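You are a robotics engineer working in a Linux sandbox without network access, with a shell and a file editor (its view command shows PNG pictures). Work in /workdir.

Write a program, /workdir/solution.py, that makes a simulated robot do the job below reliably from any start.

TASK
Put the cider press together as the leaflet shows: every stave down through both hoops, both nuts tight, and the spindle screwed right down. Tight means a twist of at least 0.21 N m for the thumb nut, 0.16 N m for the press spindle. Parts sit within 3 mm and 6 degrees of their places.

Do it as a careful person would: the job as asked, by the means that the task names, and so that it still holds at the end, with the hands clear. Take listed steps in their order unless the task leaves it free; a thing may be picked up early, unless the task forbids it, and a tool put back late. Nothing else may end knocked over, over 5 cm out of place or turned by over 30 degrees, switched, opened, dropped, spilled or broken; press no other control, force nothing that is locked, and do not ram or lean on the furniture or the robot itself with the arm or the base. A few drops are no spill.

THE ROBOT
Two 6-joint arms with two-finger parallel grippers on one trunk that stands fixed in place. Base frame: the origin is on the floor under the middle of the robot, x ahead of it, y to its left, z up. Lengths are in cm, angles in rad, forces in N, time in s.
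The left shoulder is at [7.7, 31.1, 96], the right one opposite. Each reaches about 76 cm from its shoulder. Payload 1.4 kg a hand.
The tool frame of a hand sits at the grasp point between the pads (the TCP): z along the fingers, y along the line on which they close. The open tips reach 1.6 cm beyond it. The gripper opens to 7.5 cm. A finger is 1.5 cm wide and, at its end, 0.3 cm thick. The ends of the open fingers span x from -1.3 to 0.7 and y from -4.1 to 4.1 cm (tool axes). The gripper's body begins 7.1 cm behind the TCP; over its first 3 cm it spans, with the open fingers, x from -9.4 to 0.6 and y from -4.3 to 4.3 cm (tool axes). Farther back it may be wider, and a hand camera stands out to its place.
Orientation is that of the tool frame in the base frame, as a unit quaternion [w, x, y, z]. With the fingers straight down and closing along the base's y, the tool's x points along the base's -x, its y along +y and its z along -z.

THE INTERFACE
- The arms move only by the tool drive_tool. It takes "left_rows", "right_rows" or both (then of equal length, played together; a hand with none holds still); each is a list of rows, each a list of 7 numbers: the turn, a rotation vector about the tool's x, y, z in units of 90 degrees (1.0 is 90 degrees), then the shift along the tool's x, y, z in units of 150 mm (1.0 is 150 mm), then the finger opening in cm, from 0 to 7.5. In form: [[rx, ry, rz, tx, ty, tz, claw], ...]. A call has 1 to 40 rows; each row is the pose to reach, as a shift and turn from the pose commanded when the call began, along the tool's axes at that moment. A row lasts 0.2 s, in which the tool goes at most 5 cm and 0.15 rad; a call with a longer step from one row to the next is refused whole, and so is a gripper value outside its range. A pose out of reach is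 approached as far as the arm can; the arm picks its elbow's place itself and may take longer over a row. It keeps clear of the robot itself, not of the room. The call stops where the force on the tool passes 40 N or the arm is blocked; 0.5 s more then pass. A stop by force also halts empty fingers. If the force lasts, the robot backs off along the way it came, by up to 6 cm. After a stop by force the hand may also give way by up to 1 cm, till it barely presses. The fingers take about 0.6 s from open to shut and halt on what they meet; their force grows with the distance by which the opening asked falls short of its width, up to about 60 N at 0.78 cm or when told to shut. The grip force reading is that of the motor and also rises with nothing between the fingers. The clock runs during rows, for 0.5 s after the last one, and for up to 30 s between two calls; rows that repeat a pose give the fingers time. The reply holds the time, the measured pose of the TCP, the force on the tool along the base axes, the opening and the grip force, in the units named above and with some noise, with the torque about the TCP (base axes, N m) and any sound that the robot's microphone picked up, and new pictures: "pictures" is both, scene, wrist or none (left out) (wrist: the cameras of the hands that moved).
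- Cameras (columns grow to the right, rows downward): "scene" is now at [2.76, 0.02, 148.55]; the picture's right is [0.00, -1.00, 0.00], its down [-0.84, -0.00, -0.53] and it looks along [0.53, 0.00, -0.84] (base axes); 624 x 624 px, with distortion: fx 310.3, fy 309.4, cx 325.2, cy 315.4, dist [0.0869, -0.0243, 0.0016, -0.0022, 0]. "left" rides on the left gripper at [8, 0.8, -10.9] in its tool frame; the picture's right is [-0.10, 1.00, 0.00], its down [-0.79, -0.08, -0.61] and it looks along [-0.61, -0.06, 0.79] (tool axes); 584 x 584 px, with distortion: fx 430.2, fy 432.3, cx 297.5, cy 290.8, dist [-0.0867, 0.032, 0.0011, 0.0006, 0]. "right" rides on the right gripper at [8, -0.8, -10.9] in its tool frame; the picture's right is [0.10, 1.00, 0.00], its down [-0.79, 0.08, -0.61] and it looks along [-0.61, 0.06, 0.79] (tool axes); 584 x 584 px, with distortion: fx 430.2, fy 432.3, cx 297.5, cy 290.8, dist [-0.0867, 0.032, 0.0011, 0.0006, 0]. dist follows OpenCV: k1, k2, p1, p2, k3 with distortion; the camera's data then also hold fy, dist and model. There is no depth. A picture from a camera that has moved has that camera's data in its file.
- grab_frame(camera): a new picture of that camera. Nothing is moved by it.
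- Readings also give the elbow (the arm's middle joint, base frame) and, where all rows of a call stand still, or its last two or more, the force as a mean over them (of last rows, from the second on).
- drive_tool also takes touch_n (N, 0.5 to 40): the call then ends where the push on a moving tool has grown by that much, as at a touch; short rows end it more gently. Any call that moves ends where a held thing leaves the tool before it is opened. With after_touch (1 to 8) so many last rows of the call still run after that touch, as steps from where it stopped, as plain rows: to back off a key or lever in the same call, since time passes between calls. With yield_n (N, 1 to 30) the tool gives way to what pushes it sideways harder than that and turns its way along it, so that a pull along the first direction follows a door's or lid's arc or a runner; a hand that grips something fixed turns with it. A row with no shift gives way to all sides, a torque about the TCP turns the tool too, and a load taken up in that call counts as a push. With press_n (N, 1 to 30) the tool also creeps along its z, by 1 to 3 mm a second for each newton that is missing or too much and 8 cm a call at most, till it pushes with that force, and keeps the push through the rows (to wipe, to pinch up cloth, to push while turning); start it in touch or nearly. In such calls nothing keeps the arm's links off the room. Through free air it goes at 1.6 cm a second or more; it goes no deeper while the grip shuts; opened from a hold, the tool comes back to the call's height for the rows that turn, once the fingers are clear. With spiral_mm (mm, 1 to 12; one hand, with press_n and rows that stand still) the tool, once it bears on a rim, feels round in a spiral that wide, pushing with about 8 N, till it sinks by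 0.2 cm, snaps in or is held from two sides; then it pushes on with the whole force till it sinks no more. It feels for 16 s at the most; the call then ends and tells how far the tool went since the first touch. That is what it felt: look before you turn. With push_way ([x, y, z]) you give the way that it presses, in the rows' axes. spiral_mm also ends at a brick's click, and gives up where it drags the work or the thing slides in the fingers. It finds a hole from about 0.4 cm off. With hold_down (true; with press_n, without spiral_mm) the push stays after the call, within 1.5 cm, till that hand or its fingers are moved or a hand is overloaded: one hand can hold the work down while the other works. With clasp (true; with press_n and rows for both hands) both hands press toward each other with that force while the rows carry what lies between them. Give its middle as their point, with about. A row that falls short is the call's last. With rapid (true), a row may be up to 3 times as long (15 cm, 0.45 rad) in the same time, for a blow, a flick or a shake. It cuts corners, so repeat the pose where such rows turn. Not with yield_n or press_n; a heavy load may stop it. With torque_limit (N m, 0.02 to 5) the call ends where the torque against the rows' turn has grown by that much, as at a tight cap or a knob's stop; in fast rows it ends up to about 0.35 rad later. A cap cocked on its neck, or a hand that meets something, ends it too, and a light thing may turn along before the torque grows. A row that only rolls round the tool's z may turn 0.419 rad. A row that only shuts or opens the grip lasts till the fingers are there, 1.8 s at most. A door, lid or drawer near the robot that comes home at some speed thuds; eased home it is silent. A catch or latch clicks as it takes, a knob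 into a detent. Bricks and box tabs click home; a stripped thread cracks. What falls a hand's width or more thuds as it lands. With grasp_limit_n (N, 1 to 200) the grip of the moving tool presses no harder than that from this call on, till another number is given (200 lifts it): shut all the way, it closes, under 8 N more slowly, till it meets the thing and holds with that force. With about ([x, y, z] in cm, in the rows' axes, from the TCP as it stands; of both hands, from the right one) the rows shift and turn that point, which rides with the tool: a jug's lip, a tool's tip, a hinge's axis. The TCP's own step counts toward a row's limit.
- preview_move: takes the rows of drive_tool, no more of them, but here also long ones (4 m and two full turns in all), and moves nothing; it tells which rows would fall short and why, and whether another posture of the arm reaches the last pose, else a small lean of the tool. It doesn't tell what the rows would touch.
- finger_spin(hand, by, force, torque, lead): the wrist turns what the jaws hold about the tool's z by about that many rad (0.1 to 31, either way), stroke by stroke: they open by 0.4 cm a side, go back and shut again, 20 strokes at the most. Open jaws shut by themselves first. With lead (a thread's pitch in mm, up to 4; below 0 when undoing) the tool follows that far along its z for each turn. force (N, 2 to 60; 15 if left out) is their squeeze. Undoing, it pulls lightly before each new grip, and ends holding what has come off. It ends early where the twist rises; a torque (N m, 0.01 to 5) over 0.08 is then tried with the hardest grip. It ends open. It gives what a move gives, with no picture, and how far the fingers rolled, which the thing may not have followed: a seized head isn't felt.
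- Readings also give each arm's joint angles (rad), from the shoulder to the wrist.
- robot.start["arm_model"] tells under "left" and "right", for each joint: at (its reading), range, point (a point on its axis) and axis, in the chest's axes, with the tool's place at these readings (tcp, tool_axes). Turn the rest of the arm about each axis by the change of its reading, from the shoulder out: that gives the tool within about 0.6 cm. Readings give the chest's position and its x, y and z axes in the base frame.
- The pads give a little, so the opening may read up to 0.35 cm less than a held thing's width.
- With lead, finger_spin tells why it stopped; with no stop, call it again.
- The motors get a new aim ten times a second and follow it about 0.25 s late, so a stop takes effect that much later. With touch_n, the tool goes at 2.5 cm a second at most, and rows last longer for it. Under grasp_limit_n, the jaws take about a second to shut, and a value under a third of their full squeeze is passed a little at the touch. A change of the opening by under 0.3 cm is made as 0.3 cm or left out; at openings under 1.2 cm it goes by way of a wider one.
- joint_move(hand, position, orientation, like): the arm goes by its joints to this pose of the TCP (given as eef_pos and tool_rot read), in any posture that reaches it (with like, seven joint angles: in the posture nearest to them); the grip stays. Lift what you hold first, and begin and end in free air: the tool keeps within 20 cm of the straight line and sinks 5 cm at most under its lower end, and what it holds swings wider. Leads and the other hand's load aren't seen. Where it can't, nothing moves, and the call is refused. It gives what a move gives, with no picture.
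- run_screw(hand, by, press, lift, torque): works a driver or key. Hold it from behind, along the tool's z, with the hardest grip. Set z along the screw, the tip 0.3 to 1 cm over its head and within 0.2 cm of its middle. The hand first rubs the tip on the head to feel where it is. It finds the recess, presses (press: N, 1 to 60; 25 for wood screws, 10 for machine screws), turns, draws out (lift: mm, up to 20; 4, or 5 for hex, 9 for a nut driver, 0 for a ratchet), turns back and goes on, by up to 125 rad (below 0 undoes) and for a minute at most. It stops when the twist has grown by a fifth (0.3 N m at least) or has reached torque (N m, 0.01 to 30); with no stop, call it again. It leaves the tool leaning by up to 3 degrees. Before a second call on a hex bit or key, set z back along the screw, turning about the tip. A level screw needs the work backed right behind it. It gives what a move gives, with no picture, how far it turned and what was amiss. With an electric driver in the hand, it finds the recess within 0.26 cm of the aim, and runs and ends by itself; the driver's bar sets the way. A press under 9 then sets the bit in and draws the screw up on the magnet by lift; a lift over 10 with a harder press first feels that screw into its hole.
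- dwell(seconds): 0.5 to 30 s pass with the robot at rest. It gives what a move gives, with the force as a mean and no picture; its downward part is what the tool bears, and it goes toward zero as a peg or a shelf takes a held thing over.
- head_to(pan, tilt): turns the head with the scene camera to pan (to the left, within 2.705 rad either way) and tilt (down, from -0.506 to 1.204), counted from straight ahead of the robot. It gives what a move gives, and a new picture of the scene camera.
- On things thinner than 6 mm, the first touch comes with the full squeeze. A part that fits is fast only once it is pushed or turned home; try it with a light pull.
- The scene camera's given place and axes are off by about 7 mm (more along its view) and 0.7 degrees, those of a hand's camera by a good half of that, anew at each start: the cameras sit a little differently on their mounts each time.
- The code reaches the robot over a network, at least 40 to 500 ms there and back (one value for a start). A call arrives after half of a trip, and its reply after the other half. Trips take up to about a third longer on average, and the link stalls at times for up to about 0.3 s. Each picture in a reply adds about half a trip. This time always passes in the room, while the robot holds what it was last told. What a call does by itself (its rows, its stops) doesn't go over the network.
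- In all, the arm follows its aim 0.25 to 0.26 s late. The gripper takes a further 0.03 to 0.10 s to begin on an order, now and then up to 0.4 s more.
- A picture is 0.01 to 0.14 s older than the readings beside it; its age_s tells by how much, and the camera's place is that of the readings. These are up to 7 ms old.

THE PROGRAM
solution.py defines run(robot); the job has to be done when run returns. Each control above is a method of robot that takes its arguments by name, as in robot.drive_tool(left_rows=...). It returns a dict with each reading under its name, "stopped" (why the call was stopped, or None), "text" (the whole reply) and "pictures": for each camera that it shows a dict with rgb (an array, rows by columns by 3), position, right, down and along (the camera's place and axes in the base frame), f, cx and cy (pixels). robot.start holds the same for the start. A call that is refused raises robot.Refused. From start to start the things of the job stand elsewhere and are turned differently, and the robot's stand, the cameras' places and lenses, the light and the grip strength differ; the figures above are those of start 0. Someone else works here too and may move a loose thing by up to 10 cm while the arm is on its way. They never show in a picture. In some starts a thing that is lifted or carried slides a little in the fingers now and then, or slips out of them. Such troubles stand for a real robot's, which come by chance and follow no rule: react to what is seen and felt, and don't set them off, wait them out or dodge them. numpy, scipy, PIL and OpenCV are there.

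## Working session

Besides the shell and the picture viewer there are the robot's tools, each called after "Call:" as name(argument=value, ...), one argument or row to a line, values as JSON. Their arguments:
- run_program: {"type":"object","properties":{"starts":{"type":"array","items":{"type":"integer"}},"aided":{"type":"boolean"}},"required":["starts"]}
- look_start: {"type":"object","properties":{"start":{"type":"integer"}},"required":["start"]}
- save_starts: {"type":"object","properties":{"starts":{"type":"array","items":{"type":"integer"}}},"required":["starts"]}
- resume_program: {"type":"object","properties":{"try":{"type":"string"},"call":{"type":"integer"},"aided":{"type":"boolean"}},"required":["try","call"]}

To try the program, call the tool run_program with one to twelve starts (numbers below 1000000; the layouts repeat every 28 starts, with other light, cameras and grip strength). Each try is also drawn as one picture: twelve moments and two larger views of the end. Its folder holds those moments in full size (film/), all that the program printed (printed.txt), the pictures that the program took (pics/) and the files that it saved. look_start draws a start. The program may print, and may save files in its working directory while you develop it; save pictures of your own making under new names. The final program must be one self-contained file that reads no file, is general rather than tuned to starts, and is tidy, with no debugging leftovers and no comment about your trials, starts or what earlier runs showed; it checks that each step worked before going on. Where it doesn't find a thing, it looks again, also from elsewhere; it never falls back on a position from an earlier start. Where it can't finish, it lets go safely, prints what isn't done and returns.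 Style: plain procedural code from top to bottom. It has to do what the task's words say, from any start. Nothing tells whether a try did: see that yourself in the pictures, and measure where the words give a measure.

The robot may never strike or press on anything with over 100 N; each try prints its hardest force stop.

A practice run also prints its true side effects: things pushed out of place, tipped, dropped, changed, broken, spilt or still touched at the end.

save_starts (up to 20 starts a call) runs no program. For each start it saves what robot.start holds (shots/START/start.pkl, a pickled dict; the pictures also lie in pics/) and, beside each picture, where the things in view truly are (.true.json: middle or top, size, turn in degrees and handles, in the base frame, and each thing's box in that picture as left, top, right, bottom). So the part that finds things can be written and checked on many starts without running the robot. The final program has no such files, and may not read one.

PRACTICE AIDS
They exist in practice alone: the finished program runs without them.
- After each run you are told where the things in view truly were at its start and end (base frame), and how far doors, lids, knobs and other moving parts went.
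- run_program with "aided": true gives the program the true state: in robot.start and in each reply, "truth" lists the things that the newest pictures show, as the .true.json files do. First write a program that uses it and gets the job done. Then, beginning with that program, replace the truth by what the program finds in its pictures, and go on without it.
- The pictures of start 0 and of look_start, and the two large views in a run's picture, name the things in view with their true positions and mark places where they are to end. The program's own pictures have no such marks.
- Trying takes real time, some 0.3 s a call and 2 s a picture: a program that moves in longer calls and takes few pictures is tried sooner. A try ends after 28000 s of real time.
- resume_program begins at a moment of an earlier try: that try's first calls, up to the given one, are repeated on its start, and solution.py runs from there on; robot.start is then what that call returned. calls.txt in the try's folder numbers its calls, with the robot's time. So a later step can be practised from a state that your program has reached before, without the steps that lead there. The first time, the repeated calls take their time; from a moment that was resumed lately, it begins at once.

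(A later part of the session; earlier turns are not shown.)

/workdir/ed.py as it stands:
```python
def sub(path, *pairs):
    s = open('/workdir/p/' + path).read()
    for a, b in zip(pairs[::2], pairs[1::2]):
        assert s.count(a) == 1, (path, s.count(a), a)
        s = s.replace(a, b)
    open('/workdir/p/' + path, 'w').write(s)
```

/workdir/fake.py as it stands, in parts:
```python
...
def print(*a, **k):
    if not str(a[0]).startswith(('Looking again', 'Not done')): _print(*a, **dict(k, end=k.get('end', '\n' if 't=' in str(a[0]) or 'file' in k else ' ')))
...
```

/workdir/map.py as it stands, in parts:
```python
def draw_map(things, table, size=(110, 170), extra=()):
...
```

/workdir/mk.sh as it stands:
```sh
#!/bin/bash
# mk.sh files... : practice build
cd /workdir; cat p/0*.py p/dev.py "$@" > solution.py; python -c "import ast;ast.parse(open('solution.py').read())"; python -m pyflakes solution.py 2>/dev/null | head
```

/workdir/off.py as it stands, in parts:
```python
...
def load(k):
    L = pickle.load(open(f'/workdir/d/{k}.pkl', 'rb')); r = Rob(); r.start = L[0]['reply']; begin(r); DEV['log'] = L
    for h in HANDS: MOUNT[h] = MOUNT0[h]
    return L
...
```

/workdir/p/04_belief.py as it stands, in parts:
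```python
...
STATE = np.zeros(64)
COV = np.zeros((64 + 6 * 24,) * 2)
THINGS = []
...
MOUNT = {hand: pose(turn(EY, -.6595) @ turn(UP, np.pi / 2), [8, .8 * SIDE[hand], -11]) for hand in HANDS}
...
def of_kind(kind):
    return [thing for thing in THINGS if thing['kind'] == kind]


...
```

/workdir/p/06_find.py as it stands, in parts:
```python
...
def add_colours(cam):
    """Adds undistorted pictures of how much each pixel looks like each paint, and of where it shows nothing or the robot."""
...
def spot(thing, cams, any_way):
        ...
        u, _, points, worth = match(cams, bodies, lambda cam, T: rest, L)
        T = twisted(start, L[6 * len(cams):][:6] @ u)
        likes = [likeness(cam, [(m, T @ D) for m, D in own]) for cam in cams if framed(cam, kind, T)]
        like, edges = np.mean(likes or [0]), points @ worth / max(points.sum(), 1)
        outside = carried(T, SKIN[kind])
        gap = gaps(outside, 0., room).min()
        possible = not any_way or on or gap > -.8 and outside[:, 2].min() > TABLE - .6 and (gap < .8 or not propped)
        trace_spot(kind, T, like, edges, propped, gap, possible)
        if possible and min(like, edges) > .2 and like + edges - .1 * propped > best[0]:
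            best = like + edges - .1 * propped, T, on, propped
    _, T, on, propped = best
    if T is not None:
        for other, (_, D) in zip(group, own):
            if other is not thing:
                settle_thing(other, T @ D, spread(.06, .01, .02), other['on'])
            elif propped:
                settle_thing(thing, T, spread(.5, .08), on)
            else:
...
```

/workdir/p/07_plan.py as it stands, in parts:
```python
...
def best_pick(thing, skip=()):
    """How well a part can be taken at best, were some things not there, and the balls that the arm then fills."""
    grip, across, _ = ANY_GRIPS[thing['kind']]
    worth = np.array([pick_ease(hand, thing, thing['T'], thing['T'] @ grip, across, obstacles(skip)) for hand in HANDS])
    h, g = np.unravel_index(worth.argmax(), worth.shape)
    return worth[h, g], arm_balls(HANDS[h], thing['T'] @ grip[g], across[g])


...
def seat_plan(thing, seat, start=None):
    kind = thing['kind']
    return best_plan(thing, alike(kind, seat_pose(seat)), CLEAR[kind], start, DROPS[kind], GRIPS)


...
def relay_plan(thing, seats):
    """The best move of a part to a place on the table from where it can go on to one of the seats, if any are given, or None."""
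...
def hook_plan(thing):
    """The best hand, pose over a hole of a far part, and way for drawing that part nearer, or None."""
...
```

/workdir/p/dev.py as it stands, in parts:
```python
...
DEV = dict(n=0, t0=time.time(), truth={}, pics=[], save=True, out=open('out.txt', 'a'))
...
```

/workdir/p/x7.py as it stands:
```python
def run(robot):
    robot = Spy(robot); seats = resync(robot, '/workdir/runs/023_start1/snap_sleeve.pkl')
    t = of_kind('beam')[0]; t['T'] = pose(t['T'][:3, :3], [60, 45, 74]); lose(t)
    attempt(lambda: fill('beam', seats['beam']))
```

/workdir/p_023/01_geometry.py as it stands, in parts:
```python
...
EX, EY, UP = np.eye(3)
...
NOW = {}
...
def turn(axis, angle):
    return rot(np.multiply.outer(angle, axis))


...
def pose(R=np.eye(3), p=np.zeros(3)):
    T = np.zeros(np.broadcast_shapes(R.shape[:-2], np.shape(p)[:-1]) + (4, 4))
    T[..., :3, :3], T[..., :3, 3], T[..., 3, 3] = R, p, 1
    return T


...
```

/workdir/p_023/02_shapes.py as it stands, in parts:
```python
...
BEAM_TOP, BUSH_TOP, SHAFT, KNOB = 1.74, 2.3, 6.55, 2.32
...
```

```bash
cd /workdir; cat p/09_screw.py p/09b_pan.py; cat fake.py; cat fk.sh
```

```text
# ---------------------------------------------------------------- screwing

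# The pitch, the height and width of the wheel, the grip for tightening, and the twist to be read then, friction allowed for.
THREAD = dict(nut=dict(pitch=.125, wheel=1.08, across=3., grip=200, twist=.4),
              spindle=dict(pitch=.3, wheel=SHAFT + .6, across=2 * KNOB, grip=25, twist=.35))


def stroke_plan(thing):
    """The hand and lean with the longest stroke round a threaded part: the tool's axes at its middle, and half its angle."""
    thread, room, plans = THREAD[thing['kind']], obstacles([thing]), []
    centre, angles = seat_pose(thing['seat'])[:3, 3] + thread['wheel'] * UP, np.radians(np.arange(-180, 181, 5))
    for hand in HANDS:
        for tilt in np.radians(np.arange(10, 61, 10)):
            R = leaning(heading(centre - SHOULDER[hand]) + angles, tilt)
            poses = raised(backed(pose(R, centre), 1.), np.array([[0], [misfit(thing, thing['seat'])[1] + .4]]))
            good = ease(hand, poses).min(0) > .06
            good[good] = clearance(hand, poses[:, good], thread['across'] + 1.6, room).min(0, initial=9) > .2
            good[1:] &= np.abs(np.diff(angles_for(hand, poses[0]), axis=0)).max(1) < .2
            for i, j in np.flatnonzero(np.diff(np.r_[0, good, 0])).reshape(-1, 2) - [0, 1]:
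                if j > i + 3 and ease(hand, backed(poses[1, (i + j) // 2], 4.)) > .03:
                    half = min(angles[(j - i) // 2] - angles[0], 1.75)
                    plans.append(dict(hand=hand, R=R[(i + j) // 2], half=half, worth=half - .2 * tilt))
    if not plans:
        raise RuntimeError('I cannot reach to turn the ' + thing['kind'])
    return max(plans, key=lambda plan: plan['worth'])


def gauge(hand, thing):
    """Measures how far a threaded part still is above its seat."""
    cam, pan = snap(hand), of_kind('pan')[0]
    for lift in (.12, .5):
        before = COV.copy()
        doubt(thing, spread(.01, .002, lift))
        doubt(pan, spread(lift / 2, lift / 20, 0, 0))
        if see([cam], [([thing], .33), (press(), .33)]):
            break
        COV[:] = before
    return misfit(thing, thing['seat'])[1]


def screw(thing, tighten):
    """Runs a threaded part down to its seat, stroke by stroke, and if asked goes on till the twist shows it to be tight."""
    kind, plan = thing['kind'], stroke_plan(thing)
    thread, hand, half = THREAD[kind], plan['hand'], plan['half']
    wide, descent = thread['across'] + 1.6, thread['pitch'] * half / np.pi
    trace('STROKES', kind, hand, np.degrees(2 * half))

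    def poses(angles, heights):
        centre = seat_pose(thing['seat'])[:3, 3] + thread['wheel'] * UP
        return raised(backed(pose(turn(UP, angles) @ plan['R'], centre), 1.), heights)

    def swing(opening, angles, heights, pace, **options):
        way = paced(lambda s: poses(np.interp(s, [0, 1], angles), np.interp(s, [0, 1], heights)), 5, pace)
        NOW['opening'][hand] = opening
        return play({hand: np.concatenate([NOW['command'][hand][None], commands_for(hand, way, .4)])}, opening > 0, rapid=True, **options)

    def twist():
        return NOW['reply'][hand + '_ft_torque'][2]

    high, at, tight = misfit(thing, thing['seat'])[1], 0., 0
    if not travel(hand, backed(poses(0., high + .2), 4.), wide, then=poses(np.linspace(-half, half, 7), high)):
        return False
    high = gauge(hand, thing)
    glide(hand, poses(0., high + .2), 1.)
    stiff, done = False, False
    for stroke in range(int(2 * high / descent) + 12):
        swing(wide, [at, half], [high + .2] * 2, .3)
        at = half
        if stroke % 3 == 0 or high < .12 + descent or stiff:
            high = gauge(hand, thing)
            trace('gauge', kind, high)
        down = high < .12 or stiff and high < .3
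        done = down and (tight >= 2 or not tighten)
        if done:
            break
        if down:
            while at > .18 - half and tight < 2:
                swing(0., [at, at - .18], [high] * 2, .08, grasp_limit_n=thread['grip'])
                at, tight = at - .18, tight + (twist() > thread['twist'])
                trace('twist', kind, twist(), width(hand))
        else:
            push = .25 * (high > THREAD_TOP[kind] - .08)
            stopped = swing(0., [at, -half], [high - push, high - push - descent], .2, grasp_limit_n=LIGHT_GRIP)
            trace('turn', kind, twist(), width(hand), NOW['reply'][hand + '_wrist_force'])
            at, stiff = -half, twist() > .17
            if stopped or width(hand) < thread['across'] - .6:
                at = heading((tool(hand)[:3, :3] @ plan['R'].T)[:, 0])
                break
            thing['T'], high = raised(thing['T'], -descent), high - descent
    swing(wide, [at, 0.], [high + .2] * 2, .3)
    withdraw(hand)
    return done


def screw_home(thing, tighten):
    if not any(screw(thing, tighten) for _ in range(3)):
        raise RuntimeError('the ' + thing['kind'] + ' does not screw down tight')
    thing['tight'] = tighten


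# ---------------------------------------------------------------- bringing the pan within reach

# Pulled by a rod, the pan swings round a point this far behind that rod.
TRAIL = 23.
FEET = np.transpose(grid([-9.26, 9.26], [-6.25, 6.25], [0]))
ROD_GRIPS = grips([([0, 0, z], ALL_ROUND, .78, .02 * z) for z in (6.5, 8.5, 10.5)], np.arange(52.5, 91, 7.5), -1.4)


def trailed(T, rod, ways):
    """The poses that the pan passes when the rod at x = rod is pulled straight by each of ways."""
    share = np.linspace(0, 1, 7)[1:, None]
    off = wrapped(heading(rod * T[:3, 0]) - heading(ways))
    turned = 2 * np.arctan(np.tan(off / 2) * np.exp(-share * norm(ways) / TRAIL)) - off
    return shifted(swung(T, carried(T, [rod * EX])[0], turned), share[..., None] * ways)


def awkwardness(T, reaches=()):
    """How hard the work is with the pan at the poses T.

    It should be near both arms, with the rods askew to the nearer one, and clear of an arm that reaches past it.
    """
    rack = of_kind('rack')[0]['T'][:3, 3]
    main = min(HANDS, key=lambda hand: norm(rack - SHOULDER[hand]))
    near, far = ((T[..., :3, 3] - SHOULDER[hand])[..., :2] for hand in (main, OTHER[main]))
    askew = np.abs(wrapped(heading(T[..., :3, 0]) - heading(near), np.pi))
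    turned = 14 * np.maximum(askew - 1.08, 0) + 9 * np.maximum(.45 - askew, 0)
    cost = np.maximum(np.abs(norm(near) - 41) - 6, 0) + .35 * np.clip(norm(far) - 52, 0, 18) + turned * np.clip((norm(near) - 42) / 6, 0, 1)
    for points, radii in reaches:
        cost = cost + 8 * np.maximum(2.5 - gaps(carried(inv(T), points), radii, prism_set([(BULK['pan'], np.eye(4))])).min(-1), 0)
    return cost


def pan_gaps(poses, things):
    """The gaps between the pan, at each of some poses, and each of some things."""
    room, backwards = prism_set([(BULK['pan'][[0, 2]], np.eye(4))]), inv(poses)
    outlines = [np.unique(np.round(carried(thing['T'], SKIN[thing['kind']])[:, :2]), axis=0) for thing in things]
    return np.stack([gaps(carried(backwards, np.insert(xy, 2, TABLE + 2.7, 1)), 0., room, 6.).min(-1) for xy in outlines], -1)


def drag_plan(T, rod, way):
    """The best hand and grip for pulling the pan from T by a rod, or None. Loose parts that are in the way do not count."""
    pan, best = of_kind('pan')[0], None
    grip, across, cost = ROD_GRIPS
    grip, passed = shifted(grip, rod * EX), trailed(T, rod, way[None])[:, 0]
    others = standing([pan] + [thing for thing in THINGS if thing.get('in the way')])
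    for hand in HANDS:
        worth = pick_ease(hand, pan, T, T @ grip, across + 1, prism_set(others + [(BULK['pan'], T)]))
        for share, P in zip(np.linspace(0, 1, 7)[1:], passed):
            good = np.flatnonzero(worth > 0)
            tools = shifted(T @ grip[good], share * way)
            room = prism_set(others + [(np.delete(BULK['pan'], 3 + (rod > 0), 0), P)])
            worth[good] = np.minimum(worth[good], np.minimum(ease(hand, np.array([tools, backed(tools, APPROACH)])).min(0) - .05,
                                                             clearance(hand, tools, 3., room) - .8))
        worth = np.where(worth > 0, worth - cost, -9)
        if worth.max() > (best['worth'] if best else -9):
            best = dict(worth=worth.max(), hand=hand, grip=grip[worth.argmax()], across=.78, gap=2.3)
    return best


def plan_drags(price, reaches):
    """The best series of up to three pulls [(rod, way, poses passed)], and the loose parts that would be in their way.

    Each such part adds a price to the awkwardness.
    """
    pan = of_kind('pan')[0]
    things = [thing for thing in others_than([pan]) if not thing['on']]
    fixed = np.array([thing['kind'] not in MASS for thing in things])
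    least = np.minimum(np.where(fixed, 2., 3.), pan_gaps(pan['T'], things) - .3)
    towards, far = grid(np.radians(np.arange(0, 360, 15)), [3, 6, 9, 12, 15, 19])
    ways = turn(UP, towards)[:, :, 0] * far[:, None]
    best = awkwardness(pan['T'], reaches), pan['T'], [], np.zeros(len(things), bool)
    series = [best]
    for count in (1, 2, 3):
        longer = []
        for _, T, drags, met in series:
            for rod in (-ROD, ROD):
                poses = trailed(T, rod, ways)
                hit = (pan_gaps(poses, things) < least).any(0) | met
                footing = inland(carried(poses, FEET)).min((0, 2)) > min(3.5, inland(carried(pan['T'], FEET)).min() - .2)
                cost = awkwardness(poses[-1], reaches) + 1.2 * count + price * hit.sum(1) + .02 * far
                longer += [(cost[i], poses[-1, i], drags + [(rod, ways[i], poses[:, i])], hit[i])
                           for i in np.flatnonzero(footing & ~hit[:, fixed].any(1))]
        series = []
        for item in sorted(longer, key=lambda item: item[0] - price * item[3].sum() / 2)[:300]:
            if len(series) < 8 and all(norm(twist_to(item[1], other[1]) * [1, 1, 0, 0, 0, 10]) > 3 for other in series):
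                for thing, met in zip(things, item[3]):
                    thing['in the way'] = met
                if drag_plan(item[2][-2][2][-1] if count > 1 else pan['T'], *item[2][-1][:2]):
                    series.append(item)
        best = min([best] + series, key=lambda item: item[0])
    for thing in things:
        thing['in the way'] = False
    return best[2], [thing for thing, met in zip(things, best[3]) if met]


def drag(rod, way):
    """Pulls the pan by one of its rods, and finds where it has got to."""
    pan = of_kind('pan')[0]
    plan = drag_plan(pan['T'], rod, way)
    trace('DRAG', rod, way, plan and (plan['hand'], plan['worth']))
    if plan and grasp(pan, plan):
        hand, start = plan['hand'], tool(plan['hand'])
        make_way(OTHER[hand], as_partner(hand, shifted(start, np.outer([0, .5, 1], way))))
        glide(hand, shifted(aimed(hand), way * (1 + .6 / norm(way))), .8, free=False)
        trace('pulled', NOW['reply'][hand + '_wrist_force'], twist_to(aimed(hand), tool(hand)))
        glide(hand, tool(hand), free=False)
        moved = (tool(hand) - start)[:3, 3] * [1, 1, 0]
        set_jaws(hand, 3.)
        settle_thing(pan, trailed(pan['T'], rod, moved[None])[-1, 0], spread(.8, .08, 0, 0))
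        glide(hand, backed(aimed(hand), APPROACH))
        lose(pan)
    search()
    trace('pan at', pan['T'][:3, 3], pan['was'] and twist_to(pan['was'][0], pan['T']), awkwardness(pan['T']))


def single_parts():
    return [thing for thing in THINGS if thing['kind'] in MASS and thing['kind'] != 'stave']


def clear_for(drags, in_the_way, seats):
    """Moves the parts that the pan would run into or that the finished press would hide."""
    pan, start = of_kind('pan')[0], of_kind('pan')[0]['T']
    end = drags[-1][2][-1] if drags else start
    for thing in single_parts():
        pan['T'], NOW['ghosts'] = end, [(BULK['press'], end)] * (thing['kind'] != 'hoop')
        needed = any(thing is other for other in in_the_way) or best_pick(thing)[0] < .08
        NOW['ghosts'] += [(BULK['pan'], T) for _, _, poses in drags for T in poses] + [(BULK['pan'], start)]
        places = free_places(thing, RESTS[thing['kind']][0], 40) if needed else []
        NOW['ghosts'], pan['T'] = [], start
        places, pan['T'] = places if needed and best_pick(thing)[0] > 0 else [], end
        onward = [max((plan['worth'] for seat in seats[thing['kind']] if (plan := seat_plan(thing, seat, T))), default=-1) for T in places]
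        pan['T'] = start
        plans = [(min(plan['worth'], worth), plan) for T, worth in zip(places, onward) if (plan := best_plan(thing, alike(thing['kind'], T)))]
        trace('clear', thing['kind'], needed, len(places), len(plans))
        if plans:
            relay(thing, max(plans, key=lambda item: item[0])[1])
            search()
            start = pan['T']


def bring_pan(seats):
    """Clears the way and pulls the pan off any part that it hides, and then to where both arms can work on it."""
    pan = of_kind('pan')[0]
    for _ in range(3):
        picks = [best_pick(thing, [pan]) for thing in single_parts() if best_pick(thing)[0] < 0]
        reaches = [balls for worth, balls in picks if worth > 0]
        drags, in_the_way = plan_drags(1.5, reaches)
        trace('DRAGS', len(reaches), awkwardness(of_kind('pan')[0]['T']), [(rod, way[:2]) for rod, way, _ in drags], drags and awkwardness(drags[-1][2][-1]), [t['kind'] for t in in_the_way])
        clear_for(drags, in_the_way, seats)
        for _ in range(5):
            drags = plan_drags(99., reaches)[0]
            if not drags:
                break
            drag(*drags[0][:2])
        if not reaches and (awkwardness(pan['T']) < 9 or not in_the_way):
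            return
# kinematic stand-in for the robot: no pictures, perfect tracking. usage: python fake.py layouts...
import os, sys, glob
os.chdir('/workdir/f')
exec(''.join(open(f).read() for f in sorted(glob.glob('/workdir/p/0*.py'))) + open('/workdir/p/dev.py').read() + open('/workdir/map.py').read())
SLIP = float(os.environ.get('SLIP', 0)); SEED = int(os.environ.get('SEED', 0))
class Refused(Exception): pass
class Fake:
    Refused = Refused
    def __init__(self, k):
        self.start = pickle.load(open(f'/workdir/shots/{k}/start.pkl', 'rb')); self.r = dict(self.start); self.t = 0
        self.T = {h: pose(Rotation.from_quat(np.roll(self.start[h + '_tool_rot'], -1)).as_matrix(), self.start[h + '_eef_pos']) for h in HANDS}
    def drive_tool(self, **k):
        r = dict(self.r); r['stopped'] = None; f = 3 if k.get('rapid') else 1
        for h in HANDS:
            rows = np.array(k.get(h + '_rows', []))
            if not len(rows): continue
            assert len(rows) <= 40 and 0 <= rows[0, 6] <= 7.5
            D = np.concatenate([np.eye(4)[None], pose(rot(rows[:, :3] * np.pi / 2), rows[:, 3:6] * 15)])
            assert norm(np.diff(D[:, :3, 3], axis=0)).max() <= 5 * f and norm(rotvec(D[1:, :3, :3] @ np.swapaxes(D[:-1, :3, :3], 1, 2))).max() <= .15 * f
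            T = self.T[h] @ D; s = slack(inverse(h, T[1:])).min()
            if s < -.01: trace('FAKE out of reach', h, s, sys._getframe(3).f_code.co_name, sys._getframe(4).f_code.co_name)
            slip = held(h) and sys._getframe(3).f_code.co_name == 'travel' and RNG.random() < SLIP
            if slip: T = T[:RNG.integers(2, len(T) + 1)]; held(h)['fell'] = True; r['stopped'] = 'left the tool'
            self.T[h] = T[-1]; r[h + '_eef_pos'] = T[-1, :3, 3]; r[h + '_tool_rot'] = np.roll(Rotation.from_matrix(T[-1, :3, :3]).as_quat(), 1)
            r[h + '_gripper_width'] = rows[-1, 6] if rows[-1, 6] > 0 else (DEV.get('across', 0) - .1) * (not slip); n = len(rows)
            r[h + '_ft_torque'] = [0, 0, .5 * (k.get('grasp_limit_n', 0) > 20)]
        self.t += .2 * n + .7; r['time_s'] = self.t; self.r = r; return r
    def grab_frame(self, camera): self.t += .3; return self.start
def see(cams, teams, company=()):
    group = [t for team, _ in [*teams, (company, 0)] for t in team]
    for t in group: t.update(worth=.6, points=50)
    return True
def review(cam): return cam
def scan(towards): return dict(name='scene')
def spot(thing, cams, any_way):
    if thing.pop('fell', False):
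        ways = RESTS[thing['kind']]; room = known_room()
        for k in range(3000):
            p = pivot(thing) * [1, 1, 0] + RNG.normal(0, 3 + k / 200, 3) * [1, 1, 0]; p[2] = floor_under(p[None])[0]
            T = resting(thing['kind'], ways[RNG.integers(len(ways)) * (thing['kind'] != 'hoop')], p, RNG.uniform(0, 6.3)); P = carried(T, SKIN[thing['kind']])
            if gaps(P, 0., room).min() > -.1 and inland(P).min() > 0: break
        thing['T'] = T; trace('FELL', thing['kind'], T[:3, 3], 'tilt', np.degrees(np.arccos(T[2, 2])), 'gap', gaps(P + UP, 0., room).min())
    elif thing['was']: thing['on'] = thing['was'][1]
    for t in with_riders(thing): t['lost'] = False
    return True
_print = print
def print(*a, **k):
    if not str(a[0]).startswith(('Looking again', 'Not done')): _print(*a, **dict(k, end=k.get('end', '\n' if 't=' in str(a[0]) or 'file' in k else ' ')))
def snapshot(tag):
    DEV['seats'] = NOW['seats'] or DEV.get('seats')
    trace('STAGE', tag, 'cpu %.0f' % (time.process_time() - DEV['cpu']))
    if tag in ('survey', 'pan', 'end'): DEV['maps'].append(draw_map(THINGS, NOW['table'])[:300, 45:465].copy())
def snap(name): DEV['snaps'] += 1; return dict(name=name, T=tool(name) @ MOUNT[name])
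_grasp, _screw = grasp, screw
def grasp(thing, plan): DEV['across'] = plan['across']; return _grasp(thing, plan)
def screw(thing, tighten): DEV['across'] = THREAD[thing['kind']]['across']; return _screw(thing, tighten)
def survey():
    TH, NOW['table'], NOW['walls'] = pickle.load(open(f'/workdir/d/things{K}.pkl', 'rb')); THINGS[:] = TH
    for t in THINGS: t.setdefault('was', None); t['tries'] = 0
    THINGS[:] = [t for t in THINGS if not t['lost']]
    park()
for K in map(int, sys.argv[1:]):
    DEV.update(n=0, snaps=0, out=open(f'fake{K}.txt', 'w'), cpu=time.process_time(), maps=[])
    print(K, end=' '); RNG = np.random.default_rng(K + 100 * SEED); RANDOM = np.random.default_rng(SEED)
    try: run(Fake(K))
    except Exception: import traceback; traceback.print_exc()
    L = open(f'fake{K}.txt').read()
    print('   t=%.0f calls=%d pics=%d cpu=%.0f' % (NOW['reply']['time_s'], DEV['n'], DEV['snaps'], time.process_time() - DEV['cpu']), 'awk %.1f' % awkwardness(of_kind('pan')[0]['T']), 'drags', L.count('DRAG '), 'fetch', L.count('FETCH'), 'relays', [l.split()[3] for l in L.splitlines() if 'RELAY' in l], 'minworth %.2f' % min([float(l.split()[5]) for l in L.splitlines() if 'PLAN' in l] + [9]), 'drops', [l.split()[7][:3] for l in L.splitlines() if 'PLAN stave' in l and l.split()[7] != '0.00'], 'strokes', [l.split()[5][:-3] for l in L.splitlines() if 'STROKES' in l], 'fell', [l.split()[3] for l in L.splitlines() if 'FELL' in l], 'reach', L.count('FAKE'), flush=True)
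    pickle.dump(dict(n=0, NOW={k: v for k, v in NOW.items() if k != 'robot'}, STATE=STATE, COV=COV, THINGS=THINGS, MOUNT=MOUNT, seats=DEV.get('seats')), open(f'end{K}.pkl', 'wb'))
    im = np.hstack((DEV['maps'] * 3)[:3]); cv2.putText(im, str(K), (5, 25), 0, .8, (0, 0, 0), 2); cv2.imwrite(f'/workdir/v/fake{K}.png', im)
#!/bin/bash
# fk.sh layouts... : fake on two cores
cd /workdir; export OMP_NUM_THREADS=1
printf '%s\n' "$@" | xargs -P 2 -I{} sh -c 'timeout 900 python fake.py {} > /tmp/fk_{}.txt 2>&1; cat /tmp/fk_{}.txt | tr -d "\n" | cut -c1-330; echo'
```

```bash
cd /workdir; for k in 0 1 2 4 13 14 24 3 5 15 26 8; do echo "== $k"; grep -E "SLIPPED|FELL|RELAY|FETCH|TROUBLE|not feasible" f/fake$k.txt | tail -6 | cut -c1-150; done; tail -32 runs/024_start1/out.txt | cut -c1-200 | grep -v spot
```

```text
== 0
[10 25] RELAY spindle left 0.62 [62.84 11.76 76.29] [42.59 39.09 76.29]
[56 154] SLIPPED hoop [66.73 -30.37 74.26] 5.46 0.00
[58 161] FELL hoop [65.27 -29.33 74.00] tilt 0.00 gap 0.79
[99 279] SLIPPED stave [50.59 20.44 74.00] 13.23 0.00
[101 285] FELL stave [46.48 24.88 77.35] tilt 89.95 gap -0.10
[201 568] TROUBLE Traceback (most recent call last):
== 1
[108 292] SLIPPED stave [55.55 9.20 74.05] 13.13 0.00
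[110 297] FELL stave [56.38 15.61 74.00] tilt 0.00 gap 1.08
[134 360] RELAY stave right 0.23 [56.38 15.61 74.00] [56.74 -35.27 74.00]
[140 381] SLIPPED stave [55.53 -15.79 74.24] 10.18 0.00
[142 386] FELL stave [55.05 -11.46 74.60] tilt 89.95 gap 1.90
[156 440] TROUBLE Traceback (most recent call last):
== 2
[2 6] RELAY beam left 0.58 [60.58 26.31 74.00] [56.70 48.84 74.00]
[62 171] SLIPPED stave [41.88 30.27 74.00] 21.53 0.00
[64 178] FELL stave [40.88 28.58 77.35] tilt 89.95 gap 0.12
[175 491] TROUBLE Traceback (most recent call last):
== 4
[2 7] RELAY plunger left 0.92 [43.59 -11.18 74.00] [53.37 50.64 74.00]
[83 232] SLIPPED stave [60.49 18.69 74.25] 22.88 0.00
[85 239] FELL stave [61.91 19.54 74.60] tilt 89.95 gap 0.10
[196 547] TROUBLE Traceback (most recent call last):
== 13
[2 6] RELAY plunger left 0.92 [35.06 -12.71 74.00] [54.30 50.04 74.00]
[65 191] SLIPPED stave [46.38 9.94 74.20] 13.04 0.00
[69 210] FELL stave [46.83 12.07 75.15] tilt 89.95 gap -0.45
[74 223] SLIPPED stave [44.54 18.09 74.04] 12.94 0.00
[78 246] FELL stave [40.88 16.71 74.00] tilt 0.00 gap 1.79
[183 578] TROUBLE Traceback (most recent call last):
== 14
[2 6] RELAY plunger right 0.92 [47.78 -33.58 74.00] [46.91 -65.58 74.00]
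[40 101] RELAY spindle right 0.10 [73.16 -0.49 76.30] [49.94 -32.89 76.29]
[184 513] SLIPPED stave [52.51 3.47 74.01] 5.50 0.00
[186 519] FELL stave [56.25 3.67 74.60] tilt 89.95 gap 1.42
[215 589] TROUBLE Traceback (most recent call last):
== 24
[107 288] FELL stave [55.12 4.64 77.60] tilt 89.95 gap 0.07
[112 302] SLIPPED stave [47.89 2.98 74.03] 13.18 0.00
[115 314] FELL stave [47.27 5.43 77.00] tilt 0.00 gap -0.21
[121 331] SLIPPED stave [46.58 24.22 74.01] 14.15 0.00
[123 337] FELL stave [51.59 22.07 74.00] tilt 0.00 gap 0.41
[190 529] TROUBLE Traceback (most recent call last):
== 3
[18 54] SLIPPED hoop [59.13 -18.61 74.22] 9.68 0.00
[20 61] FELL hoop [60.49 -20.39 74.00] tilt 0.00 gap 2.87
[199 561] SLIPPED beam [52.14 24.62 74.05] 6.47 0.00
[201 569] FELL beam [49.01 23.82 76.57] tilt 160.43 gap 2.23
[217 620] TROUBLE Traceback (most recent call last):
== 5
[2 7] RELAY plunger right 0.92 [36.35 -10.46 74.00] [47.21 -48.54 74.00]
[74 213] SLIPPED stave [45.24 24.96 74.07] 15.44 0.00
[76 219] FELL stave [43.19 27.09 77.35] tilt 89.95 gap 1.01
[191 549] SLIPPED sleeve [39.51 9.80 74.00] 19.49 0.00
[194 562] FELL sleeve [43.71 8.43 77.99] tilt 89.95 gap 0.28
[226 661] TROUBLE Traceback (most recent call last):
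== 15
[150 423] RELAY stave left 0.14 [46.79 20.74 77.35] [54.38 43.96 83.00]
[239 661] SLIPPED nut [63.01 -41.51 74.01] 8.37 0.00
[241 668] FELL nut [65.23 -43.68 74.00] tilt 0.00 gap 3.00
[246 681] SLIPPED nut [60.88 -12.62 74.09] 19.74 0.00
[248 685] FELL nut [65.06 -9.64 75.50] tilt 89.95 gap 1.33
[262 705] TROUBLE Traceback (most recent call last):
== 26
[238 662] FETCH beam left 0.28 [-4.61 5.26 -0.00]
[244 677] FETCH beam left 0.78 [-5.94 3.70 -0.00]
[250 691] FETCH beam left 0.67 [-5.44 4.40 -0.00]
[256 703] FETCH beam right 0.71 [-3.07 -6.29 -0.00]
[263 722] FETCH beam right 0.34 [-4.26 -5.55 -0.00]
[276 761] TROUBLE Traceback (most recent call last):
== 8
[2 7] RELAY plunger left 0.92 [48.84 13.60 74.00] [52.88 55.36 74.00]
[316 907] RELAY spindle left -0.01 [63.64 19.81 76.29] [48.73 -20.35 76.29]
[324 928] TROUBLE Traceback (most recent call last):
[416 936]   see30 l bea:155/0.78 lea:137/0.04 pan:64/0.49 rac:77/0.72 blo:73/0.60 spi:46/0.73 |u|=0.4
[416 936]     truth-belief beam [-1.04 0.51 0.60] tilt 10 pan [-0.74 0.46 -0.03]
[416 936] TROUBLE Traceback (most recent call last):
  File "solution.py", line 2291, in attempt
    try: f()
         ~^^
  File "solution.py", line 2297, in <lambda>
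    attempt(lambda: fill('beam', seats['beam']))
                    ~~~~^^^^^^^^^^^^^^^^^^^^^^^
  File "solution.py", line 1874, in fill
    bring_nearer(loose, free)
    ~~~~~~~~~~~~^^^^^^^^^^^^^
  File "solution.py", line 1842, in bring_nearer
    raise RuntimeError('I cannot reach to put in the ' + thing['kind'])
RuntimeError: I cannot reach to put in the beam

[417 948] SNAPSHOT end call 417 real 1103 cpu 85
[417 948] final stave (0.04 0.02 0.00)
[417 948] final stave (0.06 0.01 0.00)
[417 948] final stave (0.05 0.01 0.01)
[417 948] final stave (0.01 0.01 0.00)
[417 948] final stave (0.03 0.02 0.00)
[417 948] final stave (0.03 0.02 0.00)
[417 948] final stave (0.05 0.01 0.00)
[417 948] final stave (0.03 0.02 0.00)
[417 948] final stave (0.04 0.01 0.00)
[417 948] final stave (0.03 0.02 0.00)
[417 948] final hoop (0.08 0.04 0.00)
[417 948] final plunger (0.05 0.06 0.01)
[417 948] final sleeve (0.05 0.03 0.00)
[417 948] final sleeve (0.06 -0.01 0.00)
[417 948] undone (beam not in place spindle not in place nut not in place nut not in place spindle not tight nut not tight nut not tight)
```

```bash
cd /workdir; ls runs/ | tr '\n' ' '; echo; grep -l "left the tool" runs/*/out.txt runs/*/calls.txt 2>/dev/null; grep -n -B12 -A3 "left the tool" runs/023_start1/out.txt | cut -c1-200; grep -n "left the tool" runs/*/calls.txt | cut -c1-300; sed -n 396,404p runs/023_start1/calls.txt | cut -c1-250
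```

```text
002_start1 004_start0 005_start0 005_start10 005_start13 005_start2 005_start6 005_start7 006_start22 007_start0 008_start0 008_start3 009_start22 010_start22 011_start22 012_start28 012_start29 012_start30 012_start31 012_start32 012_start33 012_start34 012_start35 012_start36 012_start37 012_start38 012_start39 013_start40 013_start41 013_start42 013_start43 013_start44 013_start45 013_start46 013_start47 013_start48 013_start49 013_start50 013_start51 014_start52 014_start53 014_start54 014_start55 015_start22 016_start22 017_start22 018_start22 019_start22 020_start22 021_start22 022_start1 022_start12 022_start2 022_start3 023_start1 023_start12 023_start2 023_start5 024_start1 
runs/017_start22/out.txt
runs/022_start1/out.txt
runs/022_start12/out.txt
runs/022_start2/out.txt
runs/023_start1/out.txt
444-[386 756]     truth-belief beam [-0.71 0.55 -0.05] tilt 0 pan [-0.62 0.50 -0.03]
445-[387 760] at grip beam [0.12 0.16 0.19 0.00 -0.01 -0.00] (-5.00 -1.00 1.70)
446-[388 761] width 2.23 2.40 52.20
447-[391 766]   see103 l bea:502/0.67 rac:60/0.75 |u|=1.8
448-[391 766]     truth-belief beam [-0.66 0.45 -0.02] tilt 1 pan [-0.62 0.49 -0.03]
449-[395 773]   see104 l bea:469/0.73 |u|=1.8
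450-[395 773]     truth-belief beam [-0.76 0.48 -0.05] tilt 0 pan [-0.61 0.33 -0.03]
451-[395 773] PLAN beam left 0.84 3.20 0.00 45.34
452-[397 778]   see105 l bea:263/0.70 |u|=2.3
453-[397 778]     truth-belief beam [-0.71 0.45 -0.05] tilt 0 pan [-0.62 0.34 -0.03]
454-[398 782] at grip beam [0.06 -0.03 0.12 0.00 -0.01 -0.00] (-5.40 -3.30 0.40)
455-[399 783] width 3.19 3.20 51.60
456:[402 790] newkey stopped in row 8 (left hand) the held thing left the tool; the commanded pose is now the measured one
457:[402 792] STOP (left) stopped in row 8 (left hand): the held thing left the tool; the commanded pose is now the measured one ((2.30 0.60 -0.20))
458-[405 798]   see106 l lea:23/0.00 rac:85/0.49 |u|=1.6
459-[405 798]     spot beam [64.76 40.59 74.04] 146 0.72 0.47
460-[405 798]     spot beam [63.00 41.76 76.60] -34 0.65 0.35
396 778.4 s drive_tool
397 778.6 s grab_frame
398 781.7 s drive_tool
399 783.0 s drive_tool
400 784.3 s drive_tool
401 790.1 s drive_tool
402 792.5 s drive_tool
403 795.1 s drive_tool
404 798.5 s drive_tool
```

```bash
cd /workdir; for r in 017_start22 022_start1 022_start12 022_start2; do echo "=== $r"; grep -n -B7 -A4 "STOP.*left the tool" runs/$r/out.txt | cut -c1-190; done; ls runs/023_start1 | head -30
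```

```text
=== 017_start22
86-[349 801] shut (0.05 0.14 0.01) F (-3.00 -1.90 0.30) M (-0.02 -0.09 -0.02) w 2.88 None
87-[350 808] turn (0.05 0.14 0.01) F (-0.30 -0.40 -1.90) M (0.04 -0.03 0.19) w 2.92 None
88-[351 810] SNAPSHOT s call 351 real 808 cpu 10
89-[352 812] shut (0.05 0.14 0.01) F (3.30 2.20 2.90) M (-0.04 0.07 0.08) w 2.92 None
90-[353 818] step 1 (0.05 0.14 0.01) F (1.90 2.50 0.40) M (0.00 -0.01 0.11) w 2.92 None
91-[354 820] step 2 (0.05 0.14 0.01) F (-4.00 1.90 -0.70) M (0.00 -0.05 0.02) w 2.48 None
92-[355 820] newkey stopped in row 3 (right hand) the held thing left the tool; the commanded pose is now the measured one
93:[355 822] STOP (right) stopped in row 3 (right hand): the held thing left the tool; the commanded pose is now the measured one ((-1.70 1.60 -0.50))
94-[355 822] step 0 (0.05 0.14 0.01) F (-1.70 1.60 -0.50) M (0.08 -0.06 0.03) w 0.00 stopped in row 3 (right hand): the held thing left the tool; the commanded pose is now the measured one
95-[356 824] step 0 (0.05 0.14 0.01) F (6.40 5.90 1.60) M (0.01 0.00 0.12) w 0.00 None
96-[357 826] step 0 (0.05 0.14 0.01) F (1.70 0.70 0.00) M (0.09 -0.05 0.03) w 0.00 None
97-[358 828] step 0 (0.05 0.14 0.01) F (0.70 -0.70 -0.70) M (0.05 -0.02 0.01) w 0.00 None
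=== 022_start1
117-[30 68] DRAG -8.50 [-8.69 2.33 0.00] (left 0.10)
118-[32 85]   see25 l pan:498/0.64 |u|=2.1
119-[33 88] at grip pan [-0.12 0.04 0.13 -0.01 -0.00 -0.00] (-3.90 0.80 0.70)
120-[34 88] newkey left_mean force [-0.03, 0.0, 0.38]
121-[34 88] newkey right_mean force [-1.65, -1.13, -0.31]
122-[34 90] width 0.78 0.78 52.30
123-[35 90] newkey stopped in row 16 (left hand) the held thing left the tool; the commanded pose is now the measured one
124:[35 94] STOP (left) stopped in row 16 (left hand): the held thing left the tool; the commanded pose is now the measured one ((2.60 0.00 -0.80))
125-[35 94] pulled (2.60 0.00 -0.80) [0.00 -0.00 -0.00 -0.00 -0.00 0.00]
126-[40 100]   see26 l lea:35/0.57 pan:709/0.22 hoo:417/0.48 plu:41/0.37 blo:28/0.70 sle:26/0.64 sle:38/0.70 nut:32/0.36 nut:24/0.45 |u|=2.8
127-[40 100] pan at [44.57 3.30 73.97] [-0.14 -0.71 0.00 0.00 -0.00 0.15] 0.00
128-[40 100] SNAPSHOT pan call 40 real 139 cpu 33
=== 022_start12
120-[41 131] clear nut False 0 0
121-[41 131] clear nut False 0 0
122-[41 131] DRAG 8.50 [-8.49 -8.49 0.00] (right 0.10)
123-[44 150]   see28 r pan:745/0.54 |u|=1.9
124-[45 153] at grip pan [0.12 -0.08 0.15 0.00 -0.01 0.00] (-1.00 -2.30 1.10)
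125-[46 154] width 0.78 0.78 57.80
126-[47 154] newkey stopped in row 18 (right hand) the held thing left the tool; the commanded pose is now the measured one
127:[47 158] STOP (right) stopped in row 18 (right hand): the held thing left the tool; the commanded pose is now the measured one ((1.80 1.80 -1.10))
128-[47 158] pulled (1.80 1.80 -1.10) [-0.00 -0.00 -0.00 0.00 -0.00 0.00]
129-[52 166]   see29 l lea:62/0.46 pan:723/0.28 hoo:663/0.42 plu:65/0.42 sle:35/0.61 nut:7/0.26 |u|=3.4
130-[52 166] pan at [38.37 15.47 73.99] [0.85 0.99 0.00 -0.00 -0.00 0.03] 1.34
131-[52 166] SNAPSHOT pan call 52 real 231 cpu 72
=== 022_start2
127-[40 97] clear nut False 0 0
128-[40 97] clear nut False 0 0
129-[40 97] DRAG 8.50 [-16.45 9.50 0.00] (right 0.10)
130-[42 107]   see28 r pan:431/0.67 |u|=1.9
131-[43 110] at grip pan [0.11 -0.06 0.12 0.00 -0.01 -0.01] (-1.20 -0.80 2.40)
132-[44 111] width 0.77 0.78 55.60
133-[45 111] newkey stopped in row 27 (right hand) the held thing left the tool; the commanded pose is now the measured one
134:[45 118] STOP (right) stopped in row 27 (right hand): the held thing left the tool; the commanded pose is now the measured one ((2.10 2.10 -1.80))
135-[45 118] pulled (2.10 2.10 -1.80) [-0.00 0.00 -0.00 0.00 -0.00 -0.00]
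136-[51 131]   see29 l lea:56/0.54 pan:657/0.25 rac:1/0.01 sta:16/0.27 hoo:185/0.41 blo:78/0.63 spi:55/0.48 sle:47/0.72 sle:32/0.63 nut:31/0.65 |u|=3.9
137-[51 131] pan at [54.45 2.26 73.98] [1.86 -1.57 0.00 0.00 -0.00 0.03] 11.74
138-[51 131] DRAG 8.50 [-11.59 3.11 0.00] (left 0.10)
139-[53 140]   see30 l pan:571/0.23 |u|=2.1
140-[53 140]   see31 l pan:547/0.65 |u|=3.0
141-[53 140] DRAG 8.50 [-12.99 7.50 0.00] (left 0.10)
142-[55 148]   see32 l pan:565/0.64 |u|=2.8
143-[56 151] at grip pan [0.21 0.06 -0.00 0.01 -0.00 0.00] (-1.70 1.00 0.40)
144-[57 152] width 0.77 0.78 55.70
145-[58 152] newkey stopped in row 21 (left hand) the held thing left the tool; the commanded pose is now the measured one
146:[58 157] STOP (left) stopped in row 21 (left hand): the held thing left the tool; the commanded pose is now the measured one ((1.30 -0.60 -0.50))
147-[58 157] pulled (1.30 -0.60 -0.50) [-0.00 -0.00 0.00 -0.00 0.00 -0.00]
148-[63 163]   see33 l lea:62/0.61 pan:756/0.08 rac:9/0.48 hoo:591/0.43 plu:18/0.40 sle:41/0.26 sle:37/0.62 nut:13/0.44 nut:27/0.56 |u|=3.6
149-[63 163] pan at [44.07 3.01 73.98] [-0.04 -1.45 0.00 0.00 0.00 0.05] 0.00
150-[63 163] SNAPSHOT pan call 63 real 210 cpu 50
calls.txt
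film
film.png
o
out.txt
pics
printed.txt
snap_end.pkl
snap_hoop.pkl
snap_pan.pkl
snap_plunger.pkl
snap_sleeve.pkl
snap_stave.pkl
snap_survey.pkl
solution.py
```

```bash
cd /workdir; cat > lib.py <<'EOF'
# exec this to get the program's functions for offline work
import os, sys, glob
os.makedirs('/workdir/f', exist_ok=True); os.chdir('/workdir/f')
exec(''.join(open(f).read() for f in sorted(glob.glob('/workdir/p/0*.py'))) + open('/workdir/p/dev.py').read() + open('/workdir/map.py').read())
DEV.update(out=sys.stdout, save=False)
def load_views(path):
    d = pickle.load(open(path, 'rb')); NOW.update(d['NOW'], reply=d['reply']); STATE[:] = d['STATE']; COV[:] = d['COV']; THINGS[:] = d['THINGS']; MOUNT.update(d['MOUNT']); DEV['last_truth'] = d['truth']
    cams = []
    for c in d['cams']:
        rgb = c['rgb'].astype(np.float32); planes = np.dstack([rgb.mean(2), rgb[..., 0] - rgb[..., 1], rgb[..., 2] - rgb[..., 1]])
        c = dict(c, rgb=rgb, planes=cv2.GaussianBlur(planes, (0, 0), .7)); T, blind = c['T'], c['blind']
        global camera_pose
        keep = camera_pose; camera_pose = lambda cam: T; add_colours(c); camera_pose = keep; c['blind'] = blind; cams.append(c)
    return THINGS[d['index']], cams
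def load_snap(path):
    d = pickle.load(open(path, 'rb')); NOW.update(d['NOW']); STATE[:] = d['STATE']; COV[:] = d['COV']; THINGS[:] = d['THINGS']; MOUNT.update(d['MOUNT'])
    return d.get('seats') or NOW.get('seats')
EOF
cat > t20.py <<'EOF'
exec(open('/workdir/lib.py').read())
seats = load_snap('/workdir/runs/024_start1/snap_end.pkl')
b = of_kind('beam')[0]; print(b['T'], b['lost'], b['tries'])
b['lost'] = False; b['tries'] = 0
if b['T'][2,2] < 0: b['T'] = b['T'] @ pose(turn(EX, np.pi), [0,0,BEAM_TOP])
print(b['T'])
for tr in (0, 1, 2, 3):
    b['tries'] = tr
    print(tr, best_pick(b)[0], seat_plan(b, seats['beam'][0]) is not None, hook_plan(b) is not None)
p = relay_plan(b, seats['beam']); print(p and p['worth'])
im = draw_map(THINGS, NOW['table']); cv2.imwrite('/workdir/v/a.png', im)
EOF
OMP_NUM_THREADS=1 python t20.py
```

```text
[[-0.85 0.50 -0.17 63.83]
 [0.51 0.86 0.01 40.79]
 [0.15 -0.08 -0.99 77.43]
 [0.00 0.00 0.00 1.00]] False 10
[[-0.85 -0.50 0.17 63.54]
 [0.51 -0.86 -0.01 40.80]
 [0.15 0.08 0.99 75.72]
 [0.00 0.00 0.00 1.00]]
0 0.3358374769324303 True False
1 0.3358374769324303 True False
2 0.3358374769324303 True False
3 0.3358374769324303 True False
0.22943817703584196
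```

```bash
cd /workdir; ls runs/024_start1/pics | head -8; python - <<'EOF'
import cv2,glob,numpy as np
f=sorted(glob.glob('/workdir/runs/024_start1/pics/*left.png'))
ims=[cv2.imread(x)[::-1,::-1] for x in f[1:4]]
cv2.imwrite('/workdir/v/b.png',np.hstack(ims))
EOF
```

```text
448_left.json
448_left.png
450_left.json
450_left.png
452_left.json
452_left.png
454_left.json
454_left.png
```

View /workdir/v/b.png

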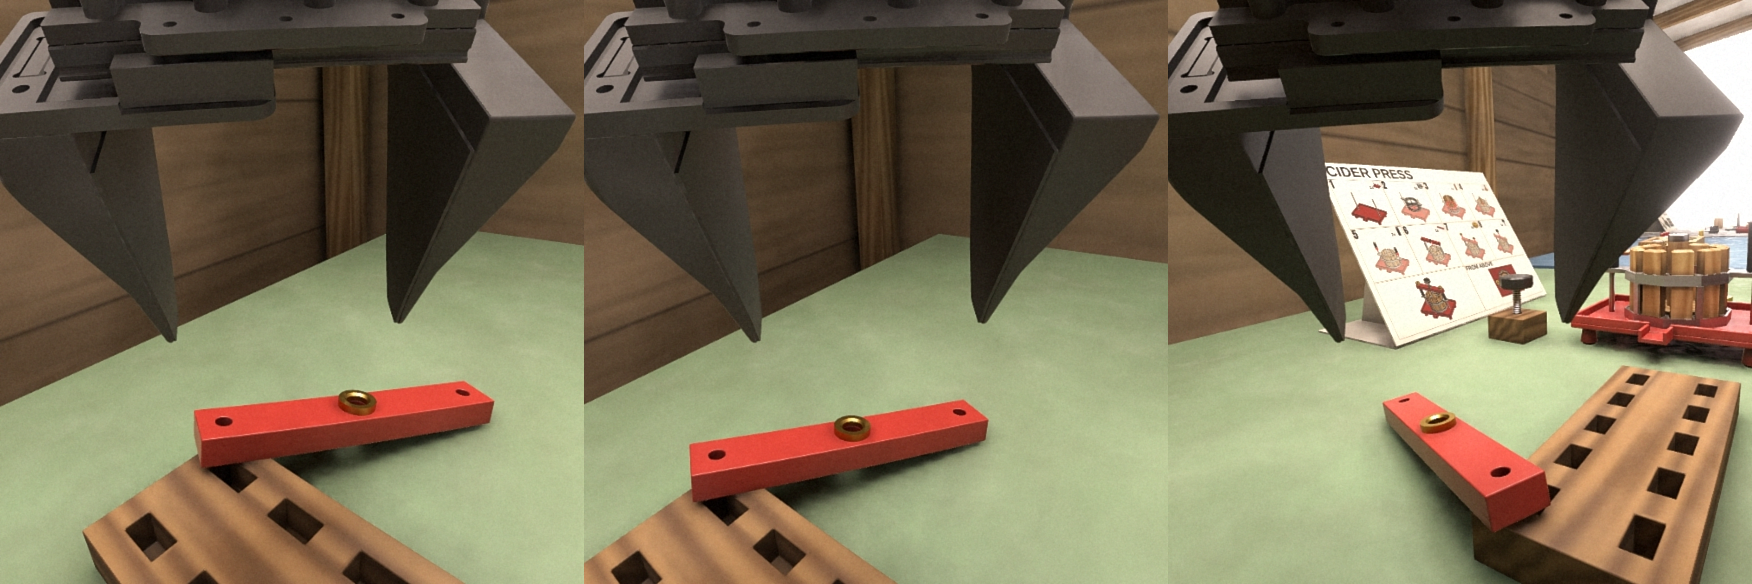

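```bash
cd /workdir; python - <<'EOF'
from ed import sub
sub('06_find.py', """        if possible and min(like, edges) > .2 and like + edges - .1 * propped > best[0]:
            best = like + edges - .1 * propped, T, on, propped""",
"""        score = like + edges - .1 * propped - .1 * (T[2, 2] < -.5)
        if possible and min(like, edges) > .2 and score > best[0]:
            best = score, T, on, propped""")
EOF
cat ed.py; ./mk.sh p/x7.py; cat /tmp/fk_all.txt | tail -3 | cut -c1-200; grep -A22 TROUBLE f/fake8.txt | grep -E "File|Error" | cut -c1-120; grep -B8 TROUBLE f/fake8.txt | cut -c1-160
```

```text
def sub(path, *pairs):
    s = open('/workdir/p/' + path).read()
    for a, b in zip(pairs[::2], pairs[1::2]):
        assert s.count(a) == 1, (path, s.count(a), a)
        s = s.replace(a, b)
    open('/workdir/p/' + path, 'w').write(s)

27 Stopped: I cannot reach to put in the plunger    t=648 calls=211 pics=129 cpu=54 awk 0.0 drags 1 fetch 0 relays ['plunger'] minworth 0.59 drops ['1.8', '0.6'] strokes [] fell ['stave', 'stave', 'pl

  File "<string>", line 2194, in run
  File "<string>", line 2178, in assemble
  File "<string>", line 1870, in fill
  File "<string>", line 1827, in seat_part
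  File "<string>", line 1669, in take
  File "/workdir/fake.py", line 55, in grasp
  File "<string>", line 1645, in grasp
  File "<string>", line 1032, in travel
  File "<string>", line 1020, in make_way
RuntimeError: the arms are in each other's way
[312 899] twist nut 0.50 2.90
[313 901] twist nut 0.50 2.90
[314 902] gauge nut 0.11
[316 907] STAGE tight cpu 50
[316 907] RELAY spindle left -0.01 [63.64 19.81 76.29] [48.73 -20.35 76.29]
[318 913] at grip spindle [-0.00 0.00 -0.00 0.00 0.00 0.00] (0.00 0.00 -0.20)
[319 915] width 1.00 1.10 0.20
[324 928] PLAN spindle right 0.26 1.56 1.40 89.89
[324 928] TROUBLE Traceback (most recent call last):
```

Call:
resume_program(
  try="023_start1",
  call=402,
  aided=true,
)

```text
start 1: the program ran to its end; ended at 849 s after 27 calls; force stops 0; side effects: none; picture: runs/025_start1/film.png
truly, at the start (base frame, cm): press pan middle [54.4, 4.3, 83.0], turned 176.0 degrees; hoop frame middle [69.4, -21.5, 77.1], turned -83.0 degrees; stave middle [49.2, 44.0, 79.1], turned -92.0 degrees; stave middle [49.0, 39.4, 79.1], turned -92.0 degrees; stave middle [48.9, 34.8, 79.1], turned -92.0 degrees; stave middle [48.8, 30.2, 79.1], turned -92.0 degrees; stave middle [48.6, 25.6, 79.1], turned -92.0 degrees; stave middle [54.4, 43.9, 79.1], turned -92.0 degrees; stave middle [54.2, 39.3, 79.1], turned -92.0 degrees; stave middle [54.1, 34.7, 79.1], turned -92.0 degrees; stave middle [54.0, 30.1, 79.1], turned -92.0 degrees; stave middle [53.8, 25.5, 79.1], turned -92.0 degrees; wooden plunger middle [44.9, -36.3, 79.2], turned 137.0 degrees; crossbeam middle [72.2, 43.3, 75.1], turned 80.0 degrees; spacer sleeve middle [72.1, -1.1, 76.8], turned 12.0 degrees; spacer sleeve middle [58.4, -15.6,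 76.8], turned 165.0 degrees
truly, at the end (base frame, cm): press pan middle [54.4, 4.3, 83.0], turned 176.0 degrees; hoop frame middle [54.4, 2.9, 80.1], turned -4.0 degrees; stave middle [58.6, 5.5, 81.5], turned 122.0 degrees; stave middle [50.6, 6.1, 81.5], turned -130.0 degrees; stave middle [55.6, -1.9, 81.5], turned -166.0 degrees; stave middle [58.2, -0.4, 81.5], turned -130.0 degrees; stave middle [52.5, -1.7, 81.5], turned 158.0 degrees; stave middle [50.1, 0.3, 81.5], turned 122.0 degrees; stave middle [56.2, 7.5, 81.5], turned 158.0 degrees; stave middle [53.1, 7.8, 81.5], turned 14.0 degrees; wooden plunger middle [54.3, 2.9, 82.2], turned 147.0 degrees; crossbeam middle [54.3, 2.9, 90.0], turned 176.0 degrees; spacer sleeve middle [45.9, 3.5, 86.0], turned -24.0 degrees; thumb nut middle [50.6, -21.1, 74.8], turned -22.0 degrees; thumb nut middle [56.6, -50.9, 74.8], turned -149.0 degrees; press spindle middle [74.0, 9.2, 78.6], turned -7.0 degrees
```

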